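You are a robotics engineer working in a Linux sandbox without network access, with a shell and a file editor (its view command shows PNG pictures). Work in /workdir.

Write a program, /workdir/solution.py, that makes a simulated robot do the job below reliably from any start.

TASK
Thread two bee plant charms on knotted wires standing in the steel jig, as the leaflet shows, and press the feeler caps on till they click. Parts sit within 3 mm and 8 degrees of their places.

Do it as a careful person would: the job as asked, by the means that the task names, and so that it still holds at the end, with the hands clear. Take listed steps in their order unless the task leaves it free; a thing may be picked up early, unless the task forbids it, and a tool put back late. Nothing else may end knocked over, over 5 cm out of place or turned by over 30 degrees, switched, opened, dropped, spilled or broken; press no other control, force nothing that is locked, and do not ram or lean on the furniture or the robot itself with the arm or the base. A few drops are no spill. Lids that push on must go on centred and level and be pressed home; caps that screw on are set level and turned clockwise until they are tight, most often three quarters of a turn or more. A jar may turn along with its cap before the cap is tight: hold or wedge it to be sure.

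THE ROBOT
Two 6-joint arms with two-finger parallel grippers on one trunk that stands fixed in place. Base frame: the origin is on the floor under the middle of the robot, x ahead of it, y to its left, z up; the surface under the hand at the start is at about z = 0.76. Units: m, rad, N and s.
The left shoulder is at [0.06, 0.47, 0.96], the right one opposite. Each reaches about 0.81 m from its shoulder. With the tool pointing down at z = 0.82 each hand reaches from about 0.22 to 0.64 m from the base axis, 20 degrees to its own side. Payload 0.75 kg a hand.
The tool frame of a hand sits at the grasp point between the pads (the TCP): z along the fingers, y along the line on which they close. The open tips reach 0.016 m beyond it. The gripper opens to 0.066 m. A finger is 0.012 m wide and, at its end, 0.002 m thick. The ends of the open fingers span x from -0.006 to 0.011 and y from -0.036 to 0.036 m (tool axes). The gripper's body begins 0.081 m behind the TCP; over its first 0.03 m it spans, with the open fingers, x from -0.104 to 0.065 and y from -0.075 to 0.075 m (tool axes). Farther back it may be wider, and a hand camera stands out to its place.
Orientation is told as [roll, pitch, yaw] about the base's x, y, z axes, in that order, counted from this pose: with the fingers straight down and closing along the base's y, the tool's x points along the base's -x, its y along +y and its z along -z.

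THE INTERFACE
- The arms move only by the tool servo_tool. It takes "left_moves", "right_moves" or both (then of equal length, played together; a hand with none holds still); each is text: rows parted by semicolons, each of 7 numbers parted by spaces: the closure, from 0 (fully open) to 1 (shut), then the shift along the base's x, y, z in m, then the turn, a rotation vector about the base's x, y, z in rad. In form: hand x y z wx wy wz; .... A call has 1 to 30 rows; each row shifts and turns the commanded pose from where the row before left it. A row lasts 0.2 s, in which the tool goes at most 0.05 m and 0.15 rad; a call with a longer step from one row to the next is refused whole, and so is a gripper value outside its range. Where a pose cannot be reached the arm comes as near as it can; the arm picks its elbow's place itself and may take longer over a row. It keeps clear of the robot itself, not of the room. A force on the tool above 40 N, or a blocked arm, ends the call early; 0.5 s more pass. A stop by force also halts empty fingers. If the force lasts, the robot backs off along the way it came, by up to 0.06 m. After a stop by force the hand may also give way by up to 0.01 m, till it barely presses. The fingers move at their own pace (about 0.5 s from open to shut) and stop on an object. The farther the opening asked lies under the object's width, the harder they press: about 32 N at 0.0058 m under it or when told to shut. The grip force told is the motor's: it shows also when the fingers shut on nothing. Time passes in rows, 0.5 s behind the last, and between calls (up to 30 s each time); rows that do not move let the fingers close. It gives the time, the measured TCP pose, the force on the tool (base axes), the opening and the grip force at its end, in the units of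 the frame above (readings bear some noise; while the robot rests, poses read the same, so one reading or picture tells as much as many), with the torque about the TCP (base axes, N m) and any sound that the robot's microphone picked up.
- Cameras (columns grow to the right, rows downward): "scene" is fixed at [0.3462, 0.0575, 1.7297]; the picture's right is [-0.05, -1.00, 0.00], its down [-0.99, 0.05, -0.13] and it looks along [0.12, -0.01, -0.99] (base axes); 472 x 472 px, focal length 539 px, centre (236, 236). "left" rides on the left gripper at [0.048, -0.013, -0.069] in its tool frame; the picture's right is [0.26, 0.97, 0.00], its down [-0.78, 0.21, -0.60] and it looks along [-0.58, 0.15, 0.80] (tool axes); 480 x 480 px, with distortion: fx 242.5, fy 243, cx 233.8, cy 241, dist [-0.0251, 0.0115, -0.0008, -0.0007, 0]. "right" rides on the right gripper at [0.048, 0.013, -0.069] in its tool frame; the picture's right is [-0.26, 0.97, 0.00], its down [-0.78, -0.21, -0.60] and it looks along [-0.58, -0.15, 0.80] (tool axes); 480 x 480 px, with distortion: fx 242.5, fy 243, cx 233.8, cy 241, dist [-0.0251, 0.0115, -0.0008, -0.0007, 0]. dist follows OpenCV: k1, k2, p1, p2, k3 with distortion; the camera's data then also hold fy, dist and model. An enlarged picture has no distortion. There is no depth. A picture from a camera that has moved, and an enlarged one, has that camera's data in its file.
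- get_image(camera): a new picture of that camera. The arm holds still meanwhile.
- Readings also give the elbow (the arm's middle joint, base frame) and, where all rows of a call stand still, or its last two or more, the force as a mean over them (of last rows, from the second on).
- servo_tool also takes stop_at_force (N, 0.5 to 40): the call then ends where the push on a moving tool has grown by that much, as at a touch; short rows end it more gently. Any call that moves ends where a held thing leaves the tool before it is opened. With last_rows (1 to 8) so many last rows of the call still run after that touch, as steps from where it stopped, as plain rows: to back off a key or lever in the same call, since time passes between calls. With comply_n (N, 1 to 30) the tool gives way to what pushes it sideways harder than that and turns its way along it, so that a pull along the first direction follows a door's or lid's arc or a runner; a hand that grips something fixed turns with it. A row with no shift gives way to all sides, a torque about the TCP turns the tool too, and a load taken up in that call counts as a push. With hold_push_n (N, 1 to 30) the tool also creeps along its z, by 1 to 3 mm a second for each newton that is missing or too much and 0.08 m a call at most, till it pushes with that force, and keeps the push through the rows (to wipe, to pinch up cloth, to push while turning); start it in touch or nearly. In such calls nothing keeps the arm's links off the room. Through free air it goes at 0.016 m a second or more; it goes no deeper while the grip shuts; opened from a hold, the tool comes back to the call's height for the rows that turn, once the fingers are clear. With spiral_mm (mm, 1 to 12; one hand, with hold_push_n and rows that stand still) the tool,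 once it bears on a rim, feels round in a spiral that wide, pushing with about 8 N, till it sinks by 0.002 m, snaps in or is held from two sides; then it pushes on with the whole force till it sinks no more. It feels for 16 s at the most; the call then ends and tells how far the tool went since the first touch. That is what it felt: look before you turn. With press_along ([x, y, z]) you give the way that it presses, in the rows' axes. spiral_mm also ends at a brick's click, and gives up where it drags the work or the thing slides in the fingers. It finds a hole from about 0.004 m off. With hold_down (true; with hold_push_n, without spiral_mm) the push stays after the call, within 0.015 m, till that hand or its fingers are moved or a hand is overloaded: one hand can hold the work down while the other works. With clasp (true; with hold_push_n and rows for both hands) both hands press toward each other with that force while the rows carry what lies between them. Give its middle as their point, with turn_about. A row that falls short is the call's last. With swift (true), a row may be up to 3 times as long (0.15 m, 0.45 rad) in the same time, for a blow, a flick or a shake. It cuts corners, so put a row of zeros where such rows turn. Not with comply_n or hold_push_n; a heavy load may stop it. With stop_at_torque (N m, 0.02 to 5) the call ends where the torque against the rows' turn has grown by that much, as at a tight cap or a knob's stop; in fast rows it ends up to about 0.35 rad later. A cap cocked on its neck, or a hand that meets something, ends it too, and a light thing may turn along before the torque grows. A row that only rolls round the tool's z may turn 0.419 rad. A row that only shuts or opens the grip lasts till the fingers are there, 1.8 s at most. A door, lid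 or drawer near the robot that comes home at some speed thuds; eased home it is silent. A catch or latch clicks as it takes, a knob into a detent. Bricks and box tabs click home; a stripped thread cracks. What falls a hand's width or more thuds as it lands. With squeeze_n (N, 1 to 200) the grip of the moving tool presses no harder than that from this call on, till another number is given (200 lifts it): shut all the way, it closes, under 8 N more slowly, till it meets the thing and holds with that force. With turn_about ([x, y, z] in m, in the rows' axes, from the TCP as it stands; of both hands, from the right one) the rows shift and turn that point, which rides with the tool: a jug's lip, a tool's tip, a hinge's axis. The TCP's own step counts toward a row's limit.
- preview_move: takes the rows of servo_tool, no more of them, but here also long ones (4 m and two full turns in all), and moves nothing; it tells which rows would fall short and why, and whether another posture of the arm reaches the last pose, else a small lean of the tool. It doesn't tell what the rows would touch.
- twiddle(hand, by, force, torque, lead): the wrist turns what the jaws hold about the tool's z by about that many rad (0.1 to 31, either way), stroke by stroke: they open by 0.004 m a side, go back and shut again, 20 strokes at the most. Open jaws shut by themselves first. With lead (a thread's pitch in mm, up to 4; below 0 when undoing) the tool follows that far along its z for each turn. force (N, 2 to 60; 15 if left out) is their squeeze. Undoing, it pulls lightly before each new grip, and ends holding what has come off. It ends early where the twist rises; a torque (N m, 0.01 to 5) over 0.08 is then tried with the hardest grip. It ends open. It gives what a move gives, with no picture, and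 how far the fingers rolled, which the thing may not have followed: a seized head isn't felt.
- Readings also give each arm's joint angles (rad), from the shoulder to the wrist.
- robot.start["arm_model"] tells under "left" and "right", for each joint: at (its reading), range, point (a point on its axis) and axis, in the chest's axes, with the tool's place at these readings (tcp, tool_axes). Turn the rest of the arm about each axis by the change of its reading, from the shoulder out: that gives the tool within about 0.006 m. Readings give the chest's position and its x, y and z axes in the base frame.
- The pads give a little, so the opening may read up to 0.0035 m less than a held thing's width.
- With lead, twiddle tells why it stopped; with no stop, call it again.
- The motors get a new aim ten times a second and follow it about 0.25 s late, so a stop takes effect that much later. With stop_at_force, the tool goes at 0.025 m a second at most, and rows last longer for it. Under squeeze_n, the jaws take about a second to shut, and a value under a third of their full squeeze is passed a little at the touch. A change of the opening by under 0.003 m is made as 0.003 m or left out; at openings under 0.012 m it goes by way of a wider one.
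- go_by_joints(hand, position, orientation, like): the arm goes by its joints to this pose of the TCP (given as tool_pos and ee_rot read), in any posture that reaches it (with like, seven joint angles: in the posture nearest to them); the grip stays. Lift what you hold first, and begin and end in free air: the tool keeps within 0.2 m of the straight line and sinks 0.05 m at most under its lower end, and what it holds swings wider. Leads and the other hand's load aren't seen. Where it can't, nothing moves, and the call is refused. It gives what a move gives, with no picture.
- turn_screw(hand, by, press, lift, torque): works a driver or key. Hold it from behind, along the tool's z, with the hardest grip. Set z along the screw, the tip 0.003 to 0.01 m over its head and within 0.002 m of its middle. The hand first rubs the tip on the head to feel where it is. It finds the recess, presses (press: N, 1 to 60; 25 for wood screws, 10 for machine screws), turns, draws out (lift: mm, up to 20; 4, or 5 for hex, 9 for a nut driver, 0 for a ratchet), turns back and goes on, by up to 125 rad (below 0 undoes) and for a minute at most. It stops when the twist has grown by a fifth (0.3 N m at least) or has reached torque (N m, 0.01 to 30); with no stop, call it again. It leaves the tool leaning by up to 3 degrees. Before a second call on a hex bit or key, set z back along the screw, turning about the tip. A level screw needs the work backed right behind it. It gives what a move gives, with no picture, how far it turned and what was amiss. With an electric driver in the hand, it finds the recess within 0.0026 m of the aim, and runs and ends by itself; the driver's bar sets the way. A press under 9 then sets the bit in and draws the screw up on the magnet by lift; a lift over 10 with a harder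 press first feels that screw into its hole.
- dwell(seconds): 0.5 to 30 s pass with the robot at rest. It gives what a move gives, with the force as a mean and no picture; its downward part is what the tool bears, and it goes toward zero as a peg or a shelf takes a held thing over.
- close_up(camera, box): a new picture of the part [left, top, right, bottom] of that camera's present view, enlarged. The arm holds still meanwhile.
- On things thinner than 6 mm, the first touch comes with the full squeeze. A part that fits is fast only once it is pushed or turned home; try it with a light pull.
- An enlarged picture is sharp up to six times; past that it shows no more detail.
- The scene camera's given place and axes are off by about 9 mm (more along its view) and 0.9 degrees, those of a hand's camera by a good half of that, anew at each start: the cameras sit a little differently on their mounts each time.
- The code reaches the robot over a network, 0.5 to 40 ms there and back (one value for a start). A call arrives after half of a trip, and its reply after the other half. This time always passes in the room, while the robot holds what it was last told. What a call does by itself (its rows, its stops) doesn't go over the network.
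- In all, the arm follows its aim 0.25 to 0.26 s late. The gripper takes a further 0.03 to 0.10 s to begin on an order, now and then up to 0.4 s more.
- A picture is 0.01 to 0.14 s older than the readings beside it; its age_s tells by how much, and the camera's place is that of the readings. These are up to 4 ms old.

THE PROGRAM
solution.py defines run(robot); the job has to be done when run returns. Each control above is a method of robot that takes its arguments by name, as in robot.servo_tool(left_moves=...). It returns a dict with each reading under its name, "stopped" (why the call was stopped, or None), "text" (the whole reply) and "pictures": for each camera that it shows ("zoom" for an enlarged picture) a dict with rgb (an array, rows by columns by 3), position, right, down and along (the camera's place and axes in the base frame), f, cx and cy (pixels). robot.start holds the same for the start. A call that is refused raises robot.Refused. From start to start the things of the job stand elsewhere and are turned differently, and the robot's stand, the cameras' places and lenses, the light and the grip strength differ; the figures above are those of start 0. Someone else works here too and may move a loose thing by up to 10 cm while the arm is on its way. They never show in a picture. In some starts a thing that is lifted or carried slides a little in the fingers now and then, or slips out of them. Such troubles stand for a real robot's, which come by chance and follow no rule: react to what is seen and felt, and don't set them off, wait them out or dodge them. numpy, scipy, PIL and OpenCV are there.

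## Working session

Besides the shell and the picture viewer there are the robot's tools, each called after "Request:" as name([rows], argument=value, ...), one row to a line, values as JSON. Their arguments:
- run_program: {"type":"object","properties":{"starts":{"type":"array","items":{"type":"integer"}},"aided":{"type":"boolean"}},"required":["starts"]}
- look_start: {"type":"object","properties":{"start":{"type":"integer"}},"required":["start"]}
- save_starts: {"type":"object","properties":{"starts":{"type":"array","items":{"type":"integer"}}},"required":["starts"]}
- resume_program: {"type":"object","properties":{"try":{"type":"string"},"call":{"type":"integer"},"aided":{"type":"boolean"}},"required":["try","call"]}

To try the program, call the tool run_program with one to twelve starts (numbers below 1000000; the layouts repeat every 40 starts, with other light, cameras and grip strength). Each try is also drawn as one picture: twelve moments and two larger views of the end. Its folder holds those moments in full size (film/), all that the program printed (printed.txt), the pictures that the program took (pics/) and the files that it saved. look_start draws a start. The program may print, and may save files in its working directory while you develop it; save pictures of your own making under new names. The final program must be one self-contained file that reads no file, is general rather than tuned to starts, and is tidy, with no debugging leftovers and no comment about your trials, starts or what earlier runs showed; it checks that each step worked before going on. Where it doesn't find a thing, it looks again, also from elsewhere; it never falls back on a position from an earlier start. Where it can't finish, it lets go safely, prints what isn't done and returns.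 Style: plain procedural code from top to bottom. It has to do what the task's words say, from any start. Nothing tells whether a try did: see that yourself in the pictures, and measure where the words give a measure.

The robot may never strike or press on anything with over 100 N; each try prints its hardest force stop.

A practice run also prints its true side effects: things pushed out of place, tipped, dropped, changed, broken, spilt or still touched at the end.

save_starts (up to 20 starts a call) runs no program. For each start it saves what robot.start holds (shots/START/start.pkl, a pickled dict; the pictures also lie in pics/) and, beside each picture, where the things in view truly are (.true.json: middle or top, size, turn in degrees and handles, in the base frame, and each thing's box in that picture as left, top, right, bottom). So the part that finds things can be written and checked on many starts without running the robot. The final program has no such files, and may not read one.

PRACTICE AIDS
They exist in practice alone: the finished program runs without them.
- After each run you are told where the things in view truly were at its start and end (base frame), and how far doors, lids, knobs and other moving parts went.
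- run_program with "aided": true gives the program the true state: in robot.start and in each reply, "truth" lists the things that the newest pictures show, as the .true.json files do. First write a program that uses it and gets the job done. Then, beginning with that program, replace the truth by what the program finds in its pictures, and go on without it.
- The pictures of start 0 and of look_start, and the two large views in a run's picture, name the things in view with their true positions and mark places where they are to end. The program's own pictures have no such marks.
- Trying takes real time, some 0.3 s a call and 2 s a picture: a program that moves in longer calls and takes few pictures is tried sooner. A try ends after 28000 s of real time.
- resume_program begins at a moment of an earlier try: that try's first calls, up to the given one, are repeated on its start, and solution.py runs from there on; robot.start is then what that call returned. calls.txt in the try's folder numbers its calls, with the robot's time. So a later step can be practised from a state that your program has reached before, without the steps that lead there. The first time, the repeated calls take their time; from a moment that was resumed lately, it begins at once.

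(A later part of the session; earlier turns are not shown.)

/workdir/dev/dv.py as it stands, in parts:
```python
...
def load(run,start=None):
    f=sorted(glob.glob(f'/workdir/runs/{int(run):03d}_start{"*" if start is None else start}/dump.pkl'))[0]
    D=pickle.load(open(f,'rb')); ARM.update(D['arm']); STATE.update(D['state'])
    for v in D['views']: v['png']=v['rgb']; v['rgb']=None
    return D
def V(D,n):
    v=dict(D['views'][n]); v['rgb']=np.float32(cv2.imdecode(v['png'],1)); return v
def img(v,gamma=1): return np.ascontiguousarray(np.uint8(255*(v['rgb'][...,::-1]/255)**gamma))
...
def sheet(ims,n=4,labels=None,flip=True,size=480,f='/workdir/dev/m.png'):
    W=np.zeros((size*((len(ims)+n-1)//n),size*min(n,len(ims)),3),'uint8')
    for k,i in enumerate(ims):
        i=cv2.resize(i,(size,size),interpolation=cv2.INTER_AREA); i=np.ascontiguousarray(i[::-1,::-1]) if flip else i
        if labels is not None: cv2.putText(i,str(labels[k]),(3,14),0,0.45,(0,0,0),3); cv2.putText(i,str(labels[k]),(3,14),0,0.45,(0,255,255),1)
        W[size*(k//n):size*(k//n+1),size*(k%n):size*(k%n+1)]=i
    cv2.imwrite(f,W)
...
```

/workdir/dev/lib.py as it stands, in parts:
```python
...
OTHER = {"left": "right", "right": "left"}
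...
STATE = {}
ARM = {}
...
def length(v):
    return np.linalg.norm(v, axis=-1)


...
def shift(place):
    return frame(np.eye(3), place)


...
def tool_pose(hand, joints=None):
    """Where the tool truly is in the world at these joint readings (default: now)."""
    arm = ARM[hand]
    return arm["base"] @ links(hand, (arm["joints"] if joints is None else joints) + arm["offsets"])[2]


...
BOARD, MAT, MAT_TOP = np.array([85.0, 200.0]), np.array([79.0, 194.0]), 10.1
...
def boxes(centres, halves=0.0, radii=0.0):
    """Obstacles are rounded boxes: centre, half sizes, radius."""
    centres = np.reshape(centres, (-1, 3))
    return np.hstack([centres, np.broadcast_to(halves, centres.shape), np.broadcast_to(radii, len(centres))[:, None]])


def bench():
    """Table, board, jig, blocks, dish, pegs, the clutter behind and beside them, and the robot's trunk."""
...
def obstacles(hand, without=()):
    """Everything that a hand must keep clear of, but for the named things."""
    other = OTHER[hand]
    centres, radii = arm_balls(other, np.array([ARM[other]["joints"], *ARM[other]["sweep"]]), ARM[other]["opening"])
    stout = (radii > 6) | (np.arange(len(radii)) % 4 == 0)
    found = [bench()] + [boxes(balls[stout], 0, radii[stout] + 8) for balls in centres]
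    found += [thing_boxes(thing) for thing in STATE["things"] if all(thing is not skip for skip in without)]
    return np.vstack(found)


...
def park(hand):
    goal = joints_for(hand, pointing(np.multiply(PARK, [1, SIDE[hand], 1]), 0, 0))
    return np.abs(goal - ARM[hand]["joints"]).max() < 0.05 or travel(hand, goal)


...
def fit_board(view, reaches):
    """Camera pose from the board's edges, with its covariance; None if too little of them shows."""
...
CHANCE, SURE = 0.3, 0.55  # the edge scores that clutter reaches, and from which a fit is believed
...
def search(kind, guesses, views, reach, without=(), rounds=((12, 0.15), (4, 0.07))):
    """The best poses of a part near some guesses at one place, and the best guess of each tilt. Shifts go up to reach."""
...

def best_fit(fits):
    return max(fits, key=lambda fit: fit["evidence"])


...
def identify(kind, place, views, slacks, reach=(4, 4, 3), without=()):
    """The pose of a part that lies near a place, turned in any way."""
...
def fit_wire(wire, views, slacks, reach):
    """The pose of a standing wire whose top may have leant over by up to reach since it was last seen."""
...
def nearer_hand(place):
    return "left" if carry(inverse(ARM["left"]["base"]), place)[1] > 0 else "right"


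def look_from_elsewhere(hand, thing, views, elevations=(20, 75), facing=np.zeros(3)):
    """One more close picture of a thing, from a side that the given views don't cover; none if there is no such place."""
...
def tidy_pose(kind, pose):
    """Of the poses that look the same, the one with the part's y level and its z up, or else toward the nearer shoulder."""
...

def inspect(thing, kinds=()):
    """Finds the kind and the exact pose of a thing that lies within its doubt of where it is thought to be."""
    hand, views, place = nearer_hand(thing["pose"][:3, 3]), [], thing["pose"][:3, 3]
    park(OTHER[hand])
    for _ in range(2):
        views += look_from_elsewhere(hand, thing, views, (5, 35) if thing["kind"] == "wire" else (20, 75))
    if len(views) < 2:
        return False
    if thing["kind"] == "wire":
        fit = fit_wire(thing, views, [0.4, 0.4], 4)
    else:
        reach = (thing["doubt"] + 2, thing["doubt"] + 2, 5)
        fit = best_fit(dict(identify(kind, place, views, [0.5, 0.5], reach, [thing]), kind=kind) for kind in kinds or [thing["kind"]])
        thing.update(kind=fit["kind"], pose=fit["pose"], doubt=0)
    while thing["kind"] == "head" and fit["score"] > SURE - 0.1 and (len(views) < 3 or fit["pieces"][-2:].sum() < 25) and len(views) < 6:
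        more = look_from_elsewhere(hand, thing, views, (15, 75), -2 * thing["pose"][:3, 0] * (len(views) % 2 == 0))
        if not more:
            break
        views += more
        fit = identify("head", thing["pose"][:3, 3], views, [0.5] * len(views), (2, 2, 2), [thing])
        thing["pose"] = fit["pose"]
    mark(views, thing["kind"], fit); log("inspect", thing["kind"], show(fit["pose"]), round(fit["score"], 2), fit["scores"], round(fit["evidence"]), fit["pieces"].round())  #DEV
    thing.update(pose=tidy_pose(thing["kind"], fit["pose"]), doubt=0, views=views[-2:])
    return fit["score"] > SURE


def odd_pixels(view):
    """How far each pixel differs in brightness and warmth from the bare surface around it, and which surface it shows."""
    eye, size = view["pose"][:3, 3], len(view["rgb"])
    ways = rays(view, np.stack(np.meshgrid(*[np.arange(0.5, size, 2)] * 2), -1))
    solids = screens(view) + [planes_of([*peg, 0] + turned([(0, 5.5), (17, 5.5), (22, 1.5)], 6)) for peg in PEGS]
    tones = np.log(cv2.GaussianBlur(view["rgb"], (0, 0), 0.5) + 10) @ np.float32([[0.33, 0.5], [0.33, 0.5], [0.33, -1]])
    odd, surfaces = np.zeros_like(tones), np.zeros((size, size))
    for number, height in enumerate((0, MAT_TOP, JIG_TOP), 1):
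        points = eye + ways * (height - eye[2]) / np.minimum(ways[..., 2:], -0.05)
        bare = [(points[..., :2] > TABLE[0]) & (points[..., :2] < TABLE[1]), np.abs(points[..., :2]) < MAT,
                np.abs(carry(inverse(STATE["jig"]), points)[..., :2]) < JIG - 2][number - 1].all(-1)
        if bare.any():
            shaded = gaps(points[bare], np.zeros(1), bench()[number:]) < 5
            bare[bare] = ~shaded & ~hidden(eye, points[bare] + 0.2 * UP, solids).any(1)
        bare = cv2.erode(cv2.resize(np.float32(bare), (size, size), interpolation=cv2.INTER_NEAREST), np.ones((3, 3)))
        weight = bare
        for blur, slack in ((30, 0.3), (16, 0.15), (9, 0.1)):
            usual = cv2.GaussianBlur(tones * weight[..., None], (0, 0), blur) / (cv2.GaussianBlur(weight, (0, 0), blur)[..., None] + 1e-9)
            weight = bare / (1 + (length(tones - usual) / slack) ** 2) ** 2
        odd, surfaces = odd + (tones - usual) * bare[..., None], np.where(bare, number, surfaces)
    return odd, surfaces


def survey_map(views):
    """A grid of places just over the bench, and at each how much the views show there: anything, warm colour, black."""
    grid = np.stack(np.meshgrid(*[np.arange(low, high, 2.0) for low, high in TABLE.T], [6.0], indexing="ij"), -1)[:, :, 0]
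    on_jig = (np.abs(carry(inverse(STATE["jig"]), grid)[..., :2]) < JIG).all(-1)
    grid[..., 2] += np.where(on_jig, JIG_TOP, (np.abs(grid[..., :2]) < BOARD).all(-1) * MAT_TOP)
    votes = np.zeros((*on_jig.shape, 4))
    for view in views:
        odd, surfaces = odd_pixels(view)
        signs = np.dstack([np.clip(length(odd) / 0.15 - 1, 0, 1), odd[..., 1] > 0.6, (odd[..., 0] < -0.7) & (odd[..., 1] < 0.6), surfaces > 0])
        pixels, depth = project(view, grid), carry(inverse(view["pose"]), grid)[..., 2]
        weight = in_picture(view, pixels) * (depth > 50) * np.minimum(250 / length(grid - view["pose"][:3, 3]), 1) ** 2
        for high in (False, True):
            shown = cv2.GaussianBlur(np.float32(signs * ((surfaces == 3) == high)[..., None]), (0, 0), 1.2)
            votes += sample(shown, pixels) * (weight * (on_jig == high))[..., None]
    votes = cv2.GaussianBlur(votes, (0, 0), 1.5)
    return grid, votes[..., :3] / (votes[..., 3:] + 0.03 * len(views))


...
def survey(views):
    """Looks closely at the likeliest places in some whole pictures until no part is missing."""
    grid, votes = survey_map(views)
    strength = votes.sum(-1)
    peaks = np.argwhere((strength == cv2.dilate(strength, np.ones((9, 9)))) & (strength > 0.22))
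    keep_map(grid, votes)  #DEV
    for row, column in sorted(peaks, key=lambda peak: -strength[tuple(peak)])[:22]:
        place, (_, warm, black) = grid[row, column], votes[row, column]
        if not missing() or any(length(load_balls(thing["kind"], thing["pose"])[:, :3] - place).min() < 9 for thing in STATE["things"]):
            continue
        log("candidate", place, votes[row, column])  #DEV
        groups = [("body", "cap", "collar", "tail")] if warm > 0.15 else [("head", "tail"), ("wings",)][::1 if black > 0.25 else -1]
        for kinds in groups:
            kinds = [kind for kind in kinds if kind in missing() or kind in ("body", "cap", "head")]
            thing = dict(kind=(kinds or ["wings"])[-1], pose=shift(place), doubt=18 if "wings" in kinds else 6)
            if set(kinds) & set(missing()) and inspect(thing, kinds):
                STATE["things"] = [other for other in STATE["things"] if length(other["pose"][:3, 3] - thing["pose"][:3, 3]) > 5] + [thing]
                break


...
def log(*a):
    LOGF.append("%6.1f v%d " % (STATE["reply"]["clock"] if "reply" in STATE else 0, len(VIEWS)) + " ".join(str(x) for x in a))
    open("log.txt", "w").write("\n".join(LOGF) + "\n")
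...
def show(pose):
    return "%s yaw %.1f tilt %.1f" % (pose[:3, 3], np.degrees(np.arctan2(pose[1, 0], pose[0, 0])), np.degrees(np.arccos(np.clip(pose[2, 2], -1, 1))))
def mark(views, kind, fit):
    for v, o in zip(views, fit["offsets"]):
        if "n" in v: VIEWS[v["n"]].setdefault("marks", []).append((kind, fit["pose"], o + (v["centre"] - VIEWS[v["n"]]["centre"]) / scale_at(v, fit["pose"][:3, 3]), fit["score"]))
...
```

```bash
cd /workdir/dev; export OMP_NUM_THREADS=1; cat > q2.py <<'E'
from dv import *
ims=[];labs=[]
for s in (1,2,5,6,9,10,11,12,14,15,18,19):
    D=load(25,s)
    for t in STATE['things']:
        if t['kind'] in('cap','wings','body'):
            T=t['pose']; tilt=np.degrees(np.arccos(T[2,2]))
            edge=abs((np.abs(T[:2,3])-BOARD).max())
            if (t['kind']=='cap' and (edge<14)) or (t['kind']=='wings' and tilt>10) or (t['kind']=='body' and tilt>10 and edge<15):
                print(s,t['kind'],T[:3,3],'zrow',T[2,:3],'z',T[:3,2],'y',T[:3,1])
                ns=[v['n'] for v in D['views'] if any(k==t['kind'] and length(P[:3,3]-T[:3,3])<1 for k,P,o,sc in v.get('marks',[]))]
                ims.append(img(V(D,ns[0]),0.85)); labs.append('%d %s'%(s,t['kind']))
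sheet(ims[:24],6,labs,size=300)
E
python q2.py
```

```text
1 cap [ 94.35 129.5    5.2 ] zrow [ 0.81 -0.59  0.05] z [-0.15  0.99  0.05] y [ 0.79  0.15 -0.59]
2 wings [-121.23  -26.      5.9 ] zrow [ 0.91  0.   -0.42] z [ 0.82 -0.39 -0.42] y [-0.42 -0.91  0.  ]
2 wings [34.9  32.44 15.44] zrow [-0.94 -0.29 -0.18] z [-0.98  0.03 -0.18] y [ 0.02 -0.96 -0.29]
5 cap [ 36.22 207.03   7.09] zrow [ 0.97  0.   -0.26] z [-0.69  0.67 -0.26] y [0.7  0.72 0.  ]
5 wings [31.89 28.68 20.24] zrow [ 1.    0.01 -0.08] z [-1.   -0.01 -0.08] y [-0.01  1.    0.01]
6 cap [ 80.61 -52.07  16.37] zrow [ 0.96 -0.   -0.26] z [-0.59  0.76 -0.26] y [ 0.79  0.61 -0.  ]
6 wings [ 93.06 133.41   5.31] zrow [-0.99 -0.16 -0.01] z [ 1.    0.05 -0.01] y [-0.05  0.99 -0.16]
6 wings [-91.79  25.83   6.95] zrow [ 0.94 -0.11 -0.34] z [-0.9  -0.27 -0.34] y [-0.24  0.96 -0.11]
6 body [ -99.82 -139.69    6.8 ] zrow [ 0.99 -0.   -0.1 ] z [-0.99 -0.07 -0.1 ] y [-0.07  1.   -0.  ]
9 cap [  93.98 -147.78    5.42] zrow [0.57 0.8  0.16] z [ 0.19 -0.97  0.16] y [-0.6   0.01  0.8 ]
9 wings [ 65.45 166.05  15.44] zrow [-0.98  0.18  0.01] z [0.65 0.76 0.01] y [-0.75  0.64  0.18]
9 wings [  3.68 191.61  14.62] zrow [ 0.92 -0.38 -0.01] z [-0.99  0.13 -0.01] y [ 0.13  0.92 -0.38]
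10 wings [33.25 -5.08 14.14] zrow [ 0.99  0.14 -0.08] z [-1.    0.04 -0.08] y [0.03 0.99 0.14]
10 wings [ 10.04 -56.89  11.13] zrow [-0.97 -0.14 -0.2 ] z [ 0.03  0.98 -0.2 ] y [-0.99  0.   -0.14]
11 body [ 96.64 134.71   7.44] zrow [ 1.   -0.    0.06] z [-1.    0.    0.06] y [ 0.  1. -0.]
11 cap [-92.07 -59.34   5.82] zrow [-0.37  0.91  0.2 ] z [ 0.37 -0.91  0.2 ] y [0.28 0.32 0.91]
11 wings [35.1   5.64 12.33] zrow [ 0.98  0.07 -0.17] z [-0.98  0.04 -0.17] y [0.03 1.   0.07]
12 cap [-91.86 201.32   5.81] zrow [ 0.97  0.   -0.26] z [-0.2   0.95 -0.26] y [0.98 0.2  0.  ]
12 wings [35.31 22.9  13.45] zrow [ 0.98  0.03 -0.19] z [-0.98  0.04 -0.19] y [0.04 1.   0.03]
12 wings [ 28.8  -50.22   8.83] zrow [ 0.88 -0.24  0.41] z [0.05 0.91 0.41] y [ 0.97  0.05 -0.24]
14 cap [  98.68 -135.85    6.42] zrow [-0.77 -0.64  0.08] z [-0.72 -0.68  0.08] y [ 0.49 -0.59 -0.64]
15 cap [-61.19 209.58   5.63] zrow [-0.64  0.76  0.12] z [-0.73 -0.67  0.12] y [ 0.5  -0.41  0.76]
15 cap [ 74.74 -23.59  16.32] zrow [-0.91  0.21 -0.37] z [ 0.62  0.69 -0.37] y [-0.67  0.72  0.21]
15 wings [ 32.38 -18.08  19.68] zrow [ 0.87  0.46 -0.15] z [-0.99 -0.04 -0.15] y [-0.11  0.88  0.46]
18 cap [ 95.92 129.64   6.66] zrow [0.63 0.76 0.13] z [-0.69 -0.71  0.13] y [-0.39  0.51  0.76]
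19 body [ 96.96 103.59   8.46] zrow [ 0.94 -0.    0.34] z [-0.94 -0.04  0.34] y [-0.05  1.   -0.  ]
19 cap [ -78.22 -182.47   16.76] zrow [-0.94  0.   -0.33] z [ 0.01 -0.94 -0.33] y [1.   0.01 0.  ]
19 wings [-91.82  -0.22   8.69] zrow [-0.95 -0.15 -0.28] z [-0.84  0.46 -0.28] y [-0.43 -0.89 -0.15]
19 wings [ 56.48 195.51  15.02] zrow [-0.08 -0.2   0.98] z [0.   0.22 0.98] y [-0.34  0.92 -0.2 ]
```

View /workdir/dev/m.png

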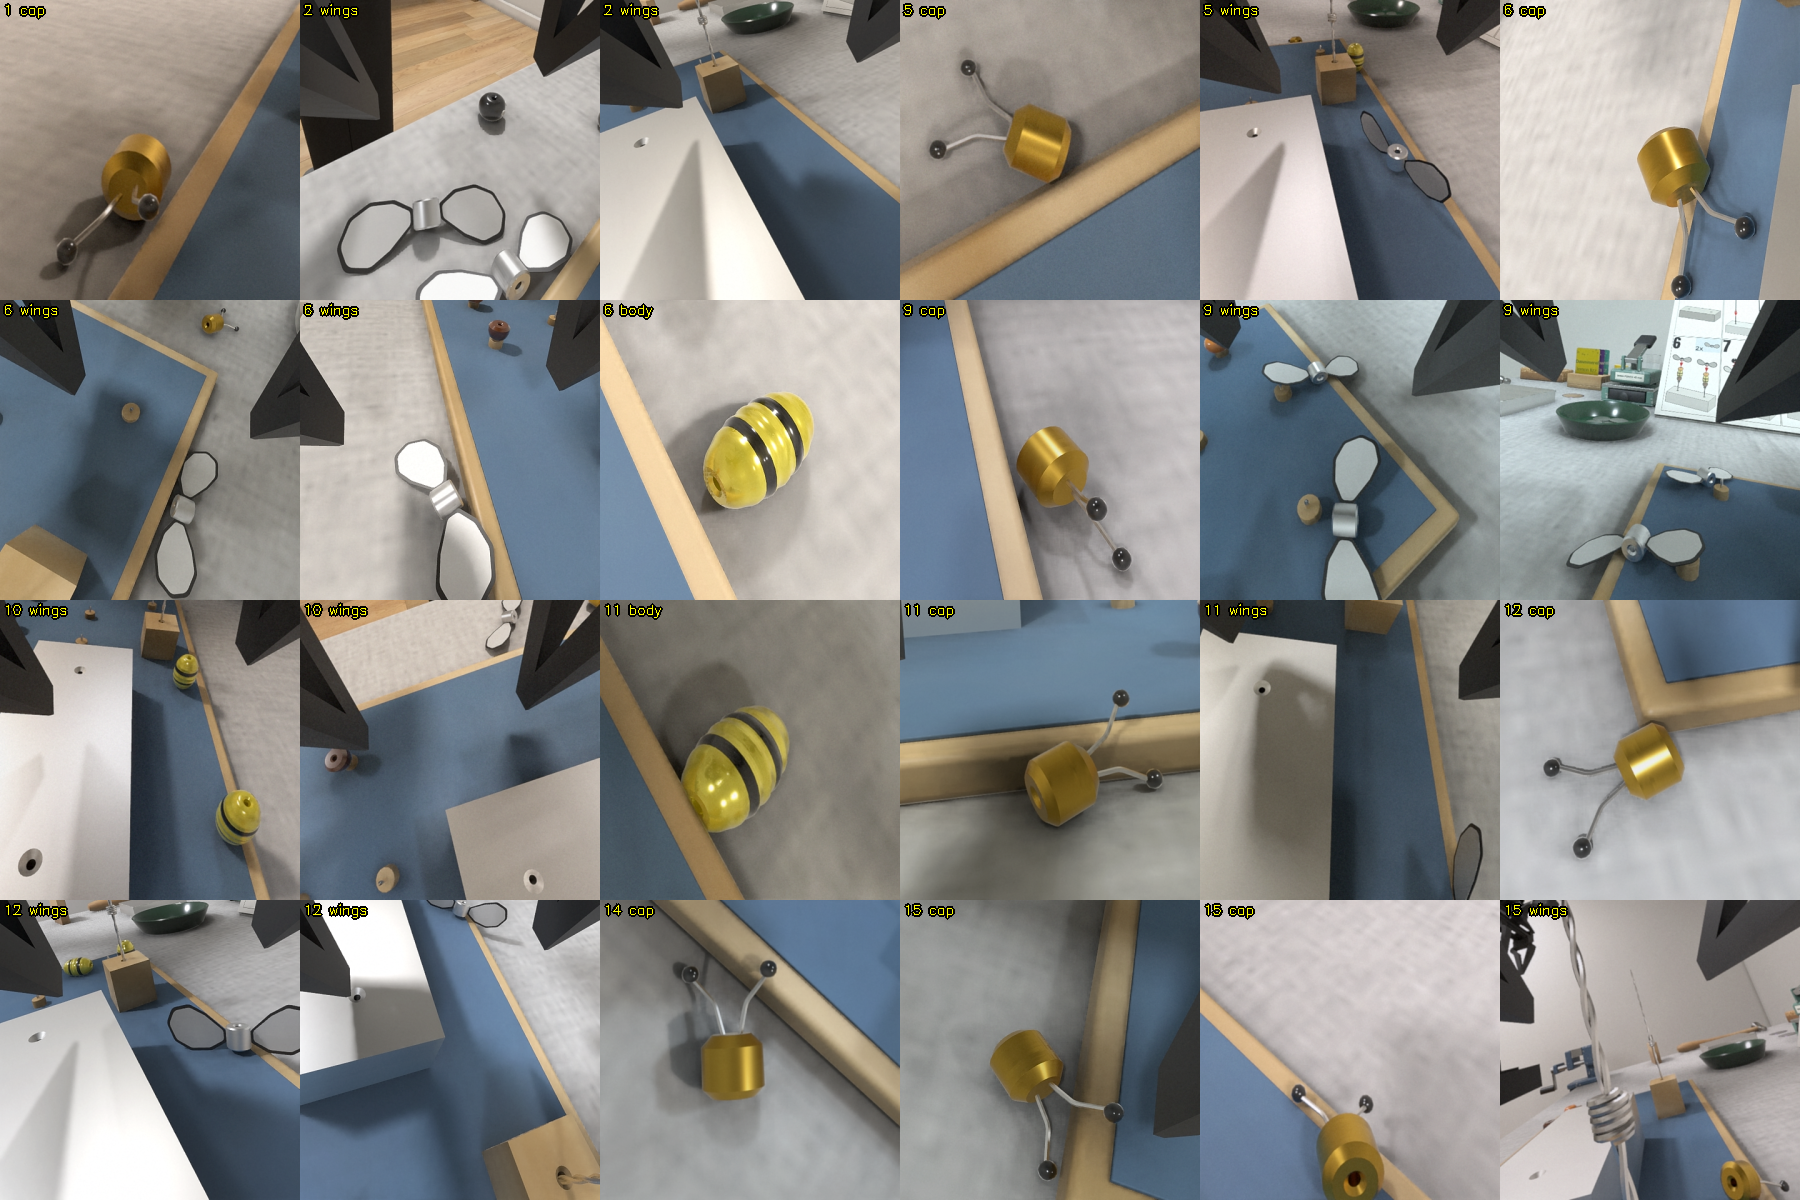

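```bash
cd /workdir/dev; export OMP_NUM_THREADS=1; cat > q3.py <<'E'
import re,json,glob,numpy as np,cv2
AB={'striped body bead':'body','eyelet with wings':'wings','eyed head bead':'head','feeler cap':'cap'}
good=[];bad=[];ims=[]
for s in (1,2,5,6,9,10,11,12,14,15,18,19):
    T={}
    for f in glob.glob(f'/workdir/shots/{s}/pics/*.true.json'):
        for t in json.load(open(f))['things']: T[(t['name'],tuple(t['centre']))]=t
    yb=[t['centre'][1] for t in T.values() if t['name']=='pin board'][0]*1e3
    tr=[(AB[t['name']],np.array(t['centre'])*1e3-[495,yb,760]) for t in T.values() if t['name'] in AB]
    found=set()
    for l in open(f'/workdir/runs/025_start{s}/log.txt'):
        m=re.search(r'inspect (\w+) \[(.*?)\] yaw \S+ tilt \S+ (\S+) \[(.*?)\] (\S+)',l)
        if m:
            p=np.array(m[2].split(),float); d=[np.linalg.norm(p-c) if k==m[1] else 99 for k,c in tr]
            (good if min(d)<10 else bad).append((m[1],s,float(m[3]),int(m[5]),min(map(float,m[4].split()))))
            if min(d)<10: found.add(int(np.argmin(d)))
    print(s,'not found',[(k,c.round()) for i,(k,c) in enumerate(tr) if i not in found])
    im=cv2.imread(f'/workdir/runs/025_start{s}/map1.png')
    for k,c in tr: cv2.circle(im,(int((c[1]+380)/2),int((c[0]+160)/2)),12,(255,255,255),1)
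    ims.append(im[::-1,::-1])
print('good, weakest',sorted(good,key=lambda r:r[3])[:12]); print('bad, strongest',sorted(bad,key=lambda r:-r[3])[:14]); print(len(good),len(bad))
cv2.imwrite('m.png',cv2.resize(np.vstack([np.hstack(ims[k:k+3]) for k in (0,3,6,9)]),None,fx=1.4,fy=1.4))
E
python q3.py
```

```text
1 not found [('body', array([ 21., 221.,  11.]))]
2 not found [('wings', array([-132.,  -21.,    9.])), ('wings', array([-97., -14.,   4.]))]
5 not found [('wings', array([68., 28., 19.]))]
6 not found []
9 not found [('body', array([  69., -212.,   11.]))]
10 not found [('wings', array([-109.,  154.,    4.])), ('wings', array([-115.,   10.,    4.]))]
11 not found [('wings', array([ 76., -23.,  18.]))]
12 not found [('wings', array([77., 26., 18.])), ('body', array([ 20., 171.,  21.])), ('wings', array([  -9., -230.,    4.]))]
14 not found []
15 not found []
18 not found []
19 not found []
good, weakest [('head', 6, 0.1, -26, 0.08), ('body', 6, 0.4, 31, 0.12), ('wings', 15, 0.48, 48, 0.25), ('wings', 9, 0.52, 73, 0.29), ('cap', 14, 0.86, 84, 0.84), ('cap', 9, 0.69, 95, 0.66), ('wings', 5, 0.6, 110, 0.58), ('cap', 12, 0.83, 114, 0.78), ('cap', 18, 0.86, 120, 0.84), ('cap', 5, 0.85, 123, 0.82), ('body', 18, 0.73, 127, 0.67), ('wings', 11, 0.66, 128, 0.59)]
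bad, strongest [('wings', 2, 0.87, 160, 0.72), ('body', 1, 0.81, 154, 0.78), ('body', 9, 0.83, 154, 0.8), ('body', 6, 0.77, 150, 0.76), ('head', 6, 0.81, 148, 0.77), ('body', 12, 0.82, 140, 0.78), ('wings', 10, 0.57, 46, 0.5), ('wings', 2, 0.56, 42, 0.51), ('wings', 12, 0.6, 42, 0.54), ('wings', 11, 0.56, 40, 0.52), ('head', 6, 0.54, 37, 0.0), ('wings', 15, 0.61, 32, 0.6), ('wings', 10, 0.58, 31, 0.37), ('wings', 6, 0.5, 29, 0.47)]
86 47
```

View /workdir/dev/m.png

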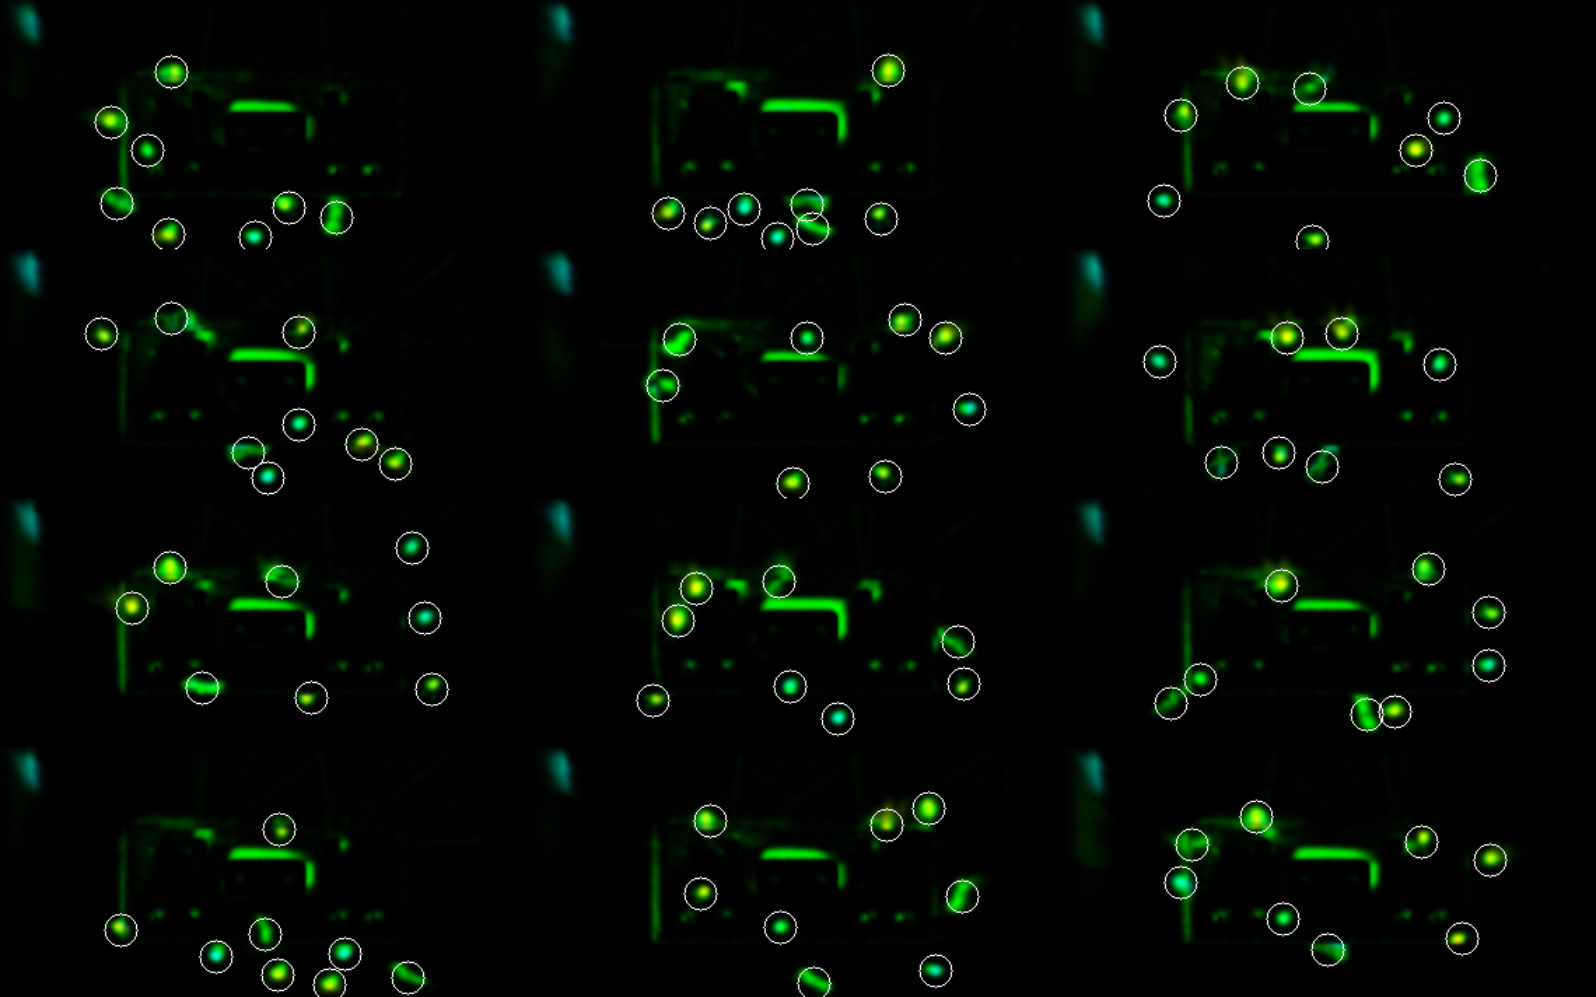

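```bash
cd /workdir; python - <<'E'
p='src/15_room.py'; s=open(p).read()
s=s.replace('''    """Everything that a hand must keep clear of, but for the named things."""''','''    """Everything that a travelling hand keeps clear of, but for the named things. A part may lie anywhere."""''')
s=s.replace('''    found = [bench()] + [boxes(balls[stout]''','''    found = [bench(), boxes([0, 0, 0], [[1000, 1000, 20]]), boxes([0, 0, 0], [*BOARD, 30])]
    found += [boxes(balls[stout]''')
s=s.replace("[[1000, 1000, 20]]","[1000, 1000, 20]")
open(p,'w').write(s)

p='src/30_fit.py'; s=open(p).read()
s=s.replace('''def best_fit(fits):''','''def believed(fit, evidence=60):
    return fit["score"] > SURE and fit["evidence"] > evidence


def best_fit(fits):''')
open(p,'w').write(s)

p='src/35_survey.py'; s=open(p).read()
old=s[s.index('def inspect('):s.index('def odd_pixels(')]
new='''def inspect(thing, kinds=()):
    """Finds the kind and the exact pose of a thing that lies within its doubt of where it is thought to be."""
    hand, views = nearer_hand(thing["pose"][:3, 3]), []
    park(OTHER[hand])
    for _ in range(2):
        for _ in range(2):
            views += look_from_elsewhere(hand, thing, views, (5, 35) if thing["kind"] == "wire" else (20, 75))
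        views, reach = views[-2:], (thing["doubt"] + 2, thing["doubt"] + 2, 5)
        if len(views) < 2:
            return False
        if thing["kind"] == "wire":
            fit = dict(fit_wire(thing, views, [0.4, 0.4], 4), kind="wire")
        else:
            fit = best_fit(dict(identify(kind, thing["pose"][:3, 3], views, [0.5, 0.5], reach, [thing]), kind=kind) for kind in kinds or [thing["kind"]])
        mark(views, fit["kind"], fit); log("inspect", fit["kind"], show(fit["pose"]), round(fit["score"], 2), fit["scores"], round(fit["evidence"]), fit["pieces"].round())  #DEV
        if (believed(fit) and fit["scores"].min() > 0.5) or fit["evidence"] < 20:
            break
        thing["pose"] = fit["pose"]
    if not believed(fit):
        return False
    thing.update(kind=fit["kind"], pose=fit["pose"], doubt=0)
    for extra in range(4 if thing["kind"] == "head" else 0):
        if fit["pieces"][-2:].sum() > 35:
            break
        views += look_from_elsewhere(hand, thing, views, (15, 75), -2 * thing["pose"][:3, 0] * (extra % 2 == 0))
        fit = identify("head", thing["pose"][:3, 3], views, [0.5] * len(views), (2, 2, 2), [thing])
        mark(views, "head", fit); log("  eyes", show(fit["pose"]), round(fit["score"], 2), fit["pieces"].round())  #DEV
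        thing["pose"] = fit["pose"]
    thing.update(pose=tidy_pose(thing["kind"], thing["pose"]), views=views[-2:])
    return True


'''
s=s.replace(old,new)
s=s.replace('''        signs = np.dstack([np.clip(length(odd) / 0.15 - 1, 0, 1), odd''','''        unlike_shade = np.where(surfaces == 2, odd.max(-1), length(odd))
        signs = np.dstack([np.clip(unlike_shade / 0.15 - 1, 0, 1), odd''')
s=s.replace('''    strength = votes.sum(-1)
''','''    strength = votes.sum(-1) * np.where((grid[..., 0] < 135) & (np.abs(grid[..., 1]) < 290), 1, 0.3)
''')
open(p,'w').write(s)
E
cat src/[0-9]*.py src/dev_hooks.py > dev/lib.py; cd dev; export OMP_NUM_THREADS=1; cat > s3.py <<'E'
from dv import *
ims=[]
for s in (2,6,10,12):
    D=load(25,s)
    STATE['things']=[dict(kind='wire',pose=shift([54,y,133.3])) for y in (95,-95)]+[dict(kind=k,pose=shift([-50,y*sg,z])) for k,y,z in (('tail',105,20),('collar',155,19)) for sg in (1,-1)]
    views=[V(D,n) for n in range(15)]
    for v in views:
        v['pose']=tool_pose(v['camera'],v['arms'][v['camera']][0])@ARM[v['camera']]['mount']
        f=fit_board(v,(12,6,3,2))
        if f: v['pose']=f[0]
    grid,m=survey_map(views); ims.append(cv2.resize(np.uint8(np.clip(m[...,[2,0,1]]*400,0,255))[::-1,::-1],None,fx=2,fy=2))
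v=V(D,1); odd,su=odd_pixels(views[1])
cv2.imwrite('m.png',np.vstack([np.hstack(ims[k:k+2]) for k in (0,2)]))
E
python s3.py
```

```text
(no output)
```

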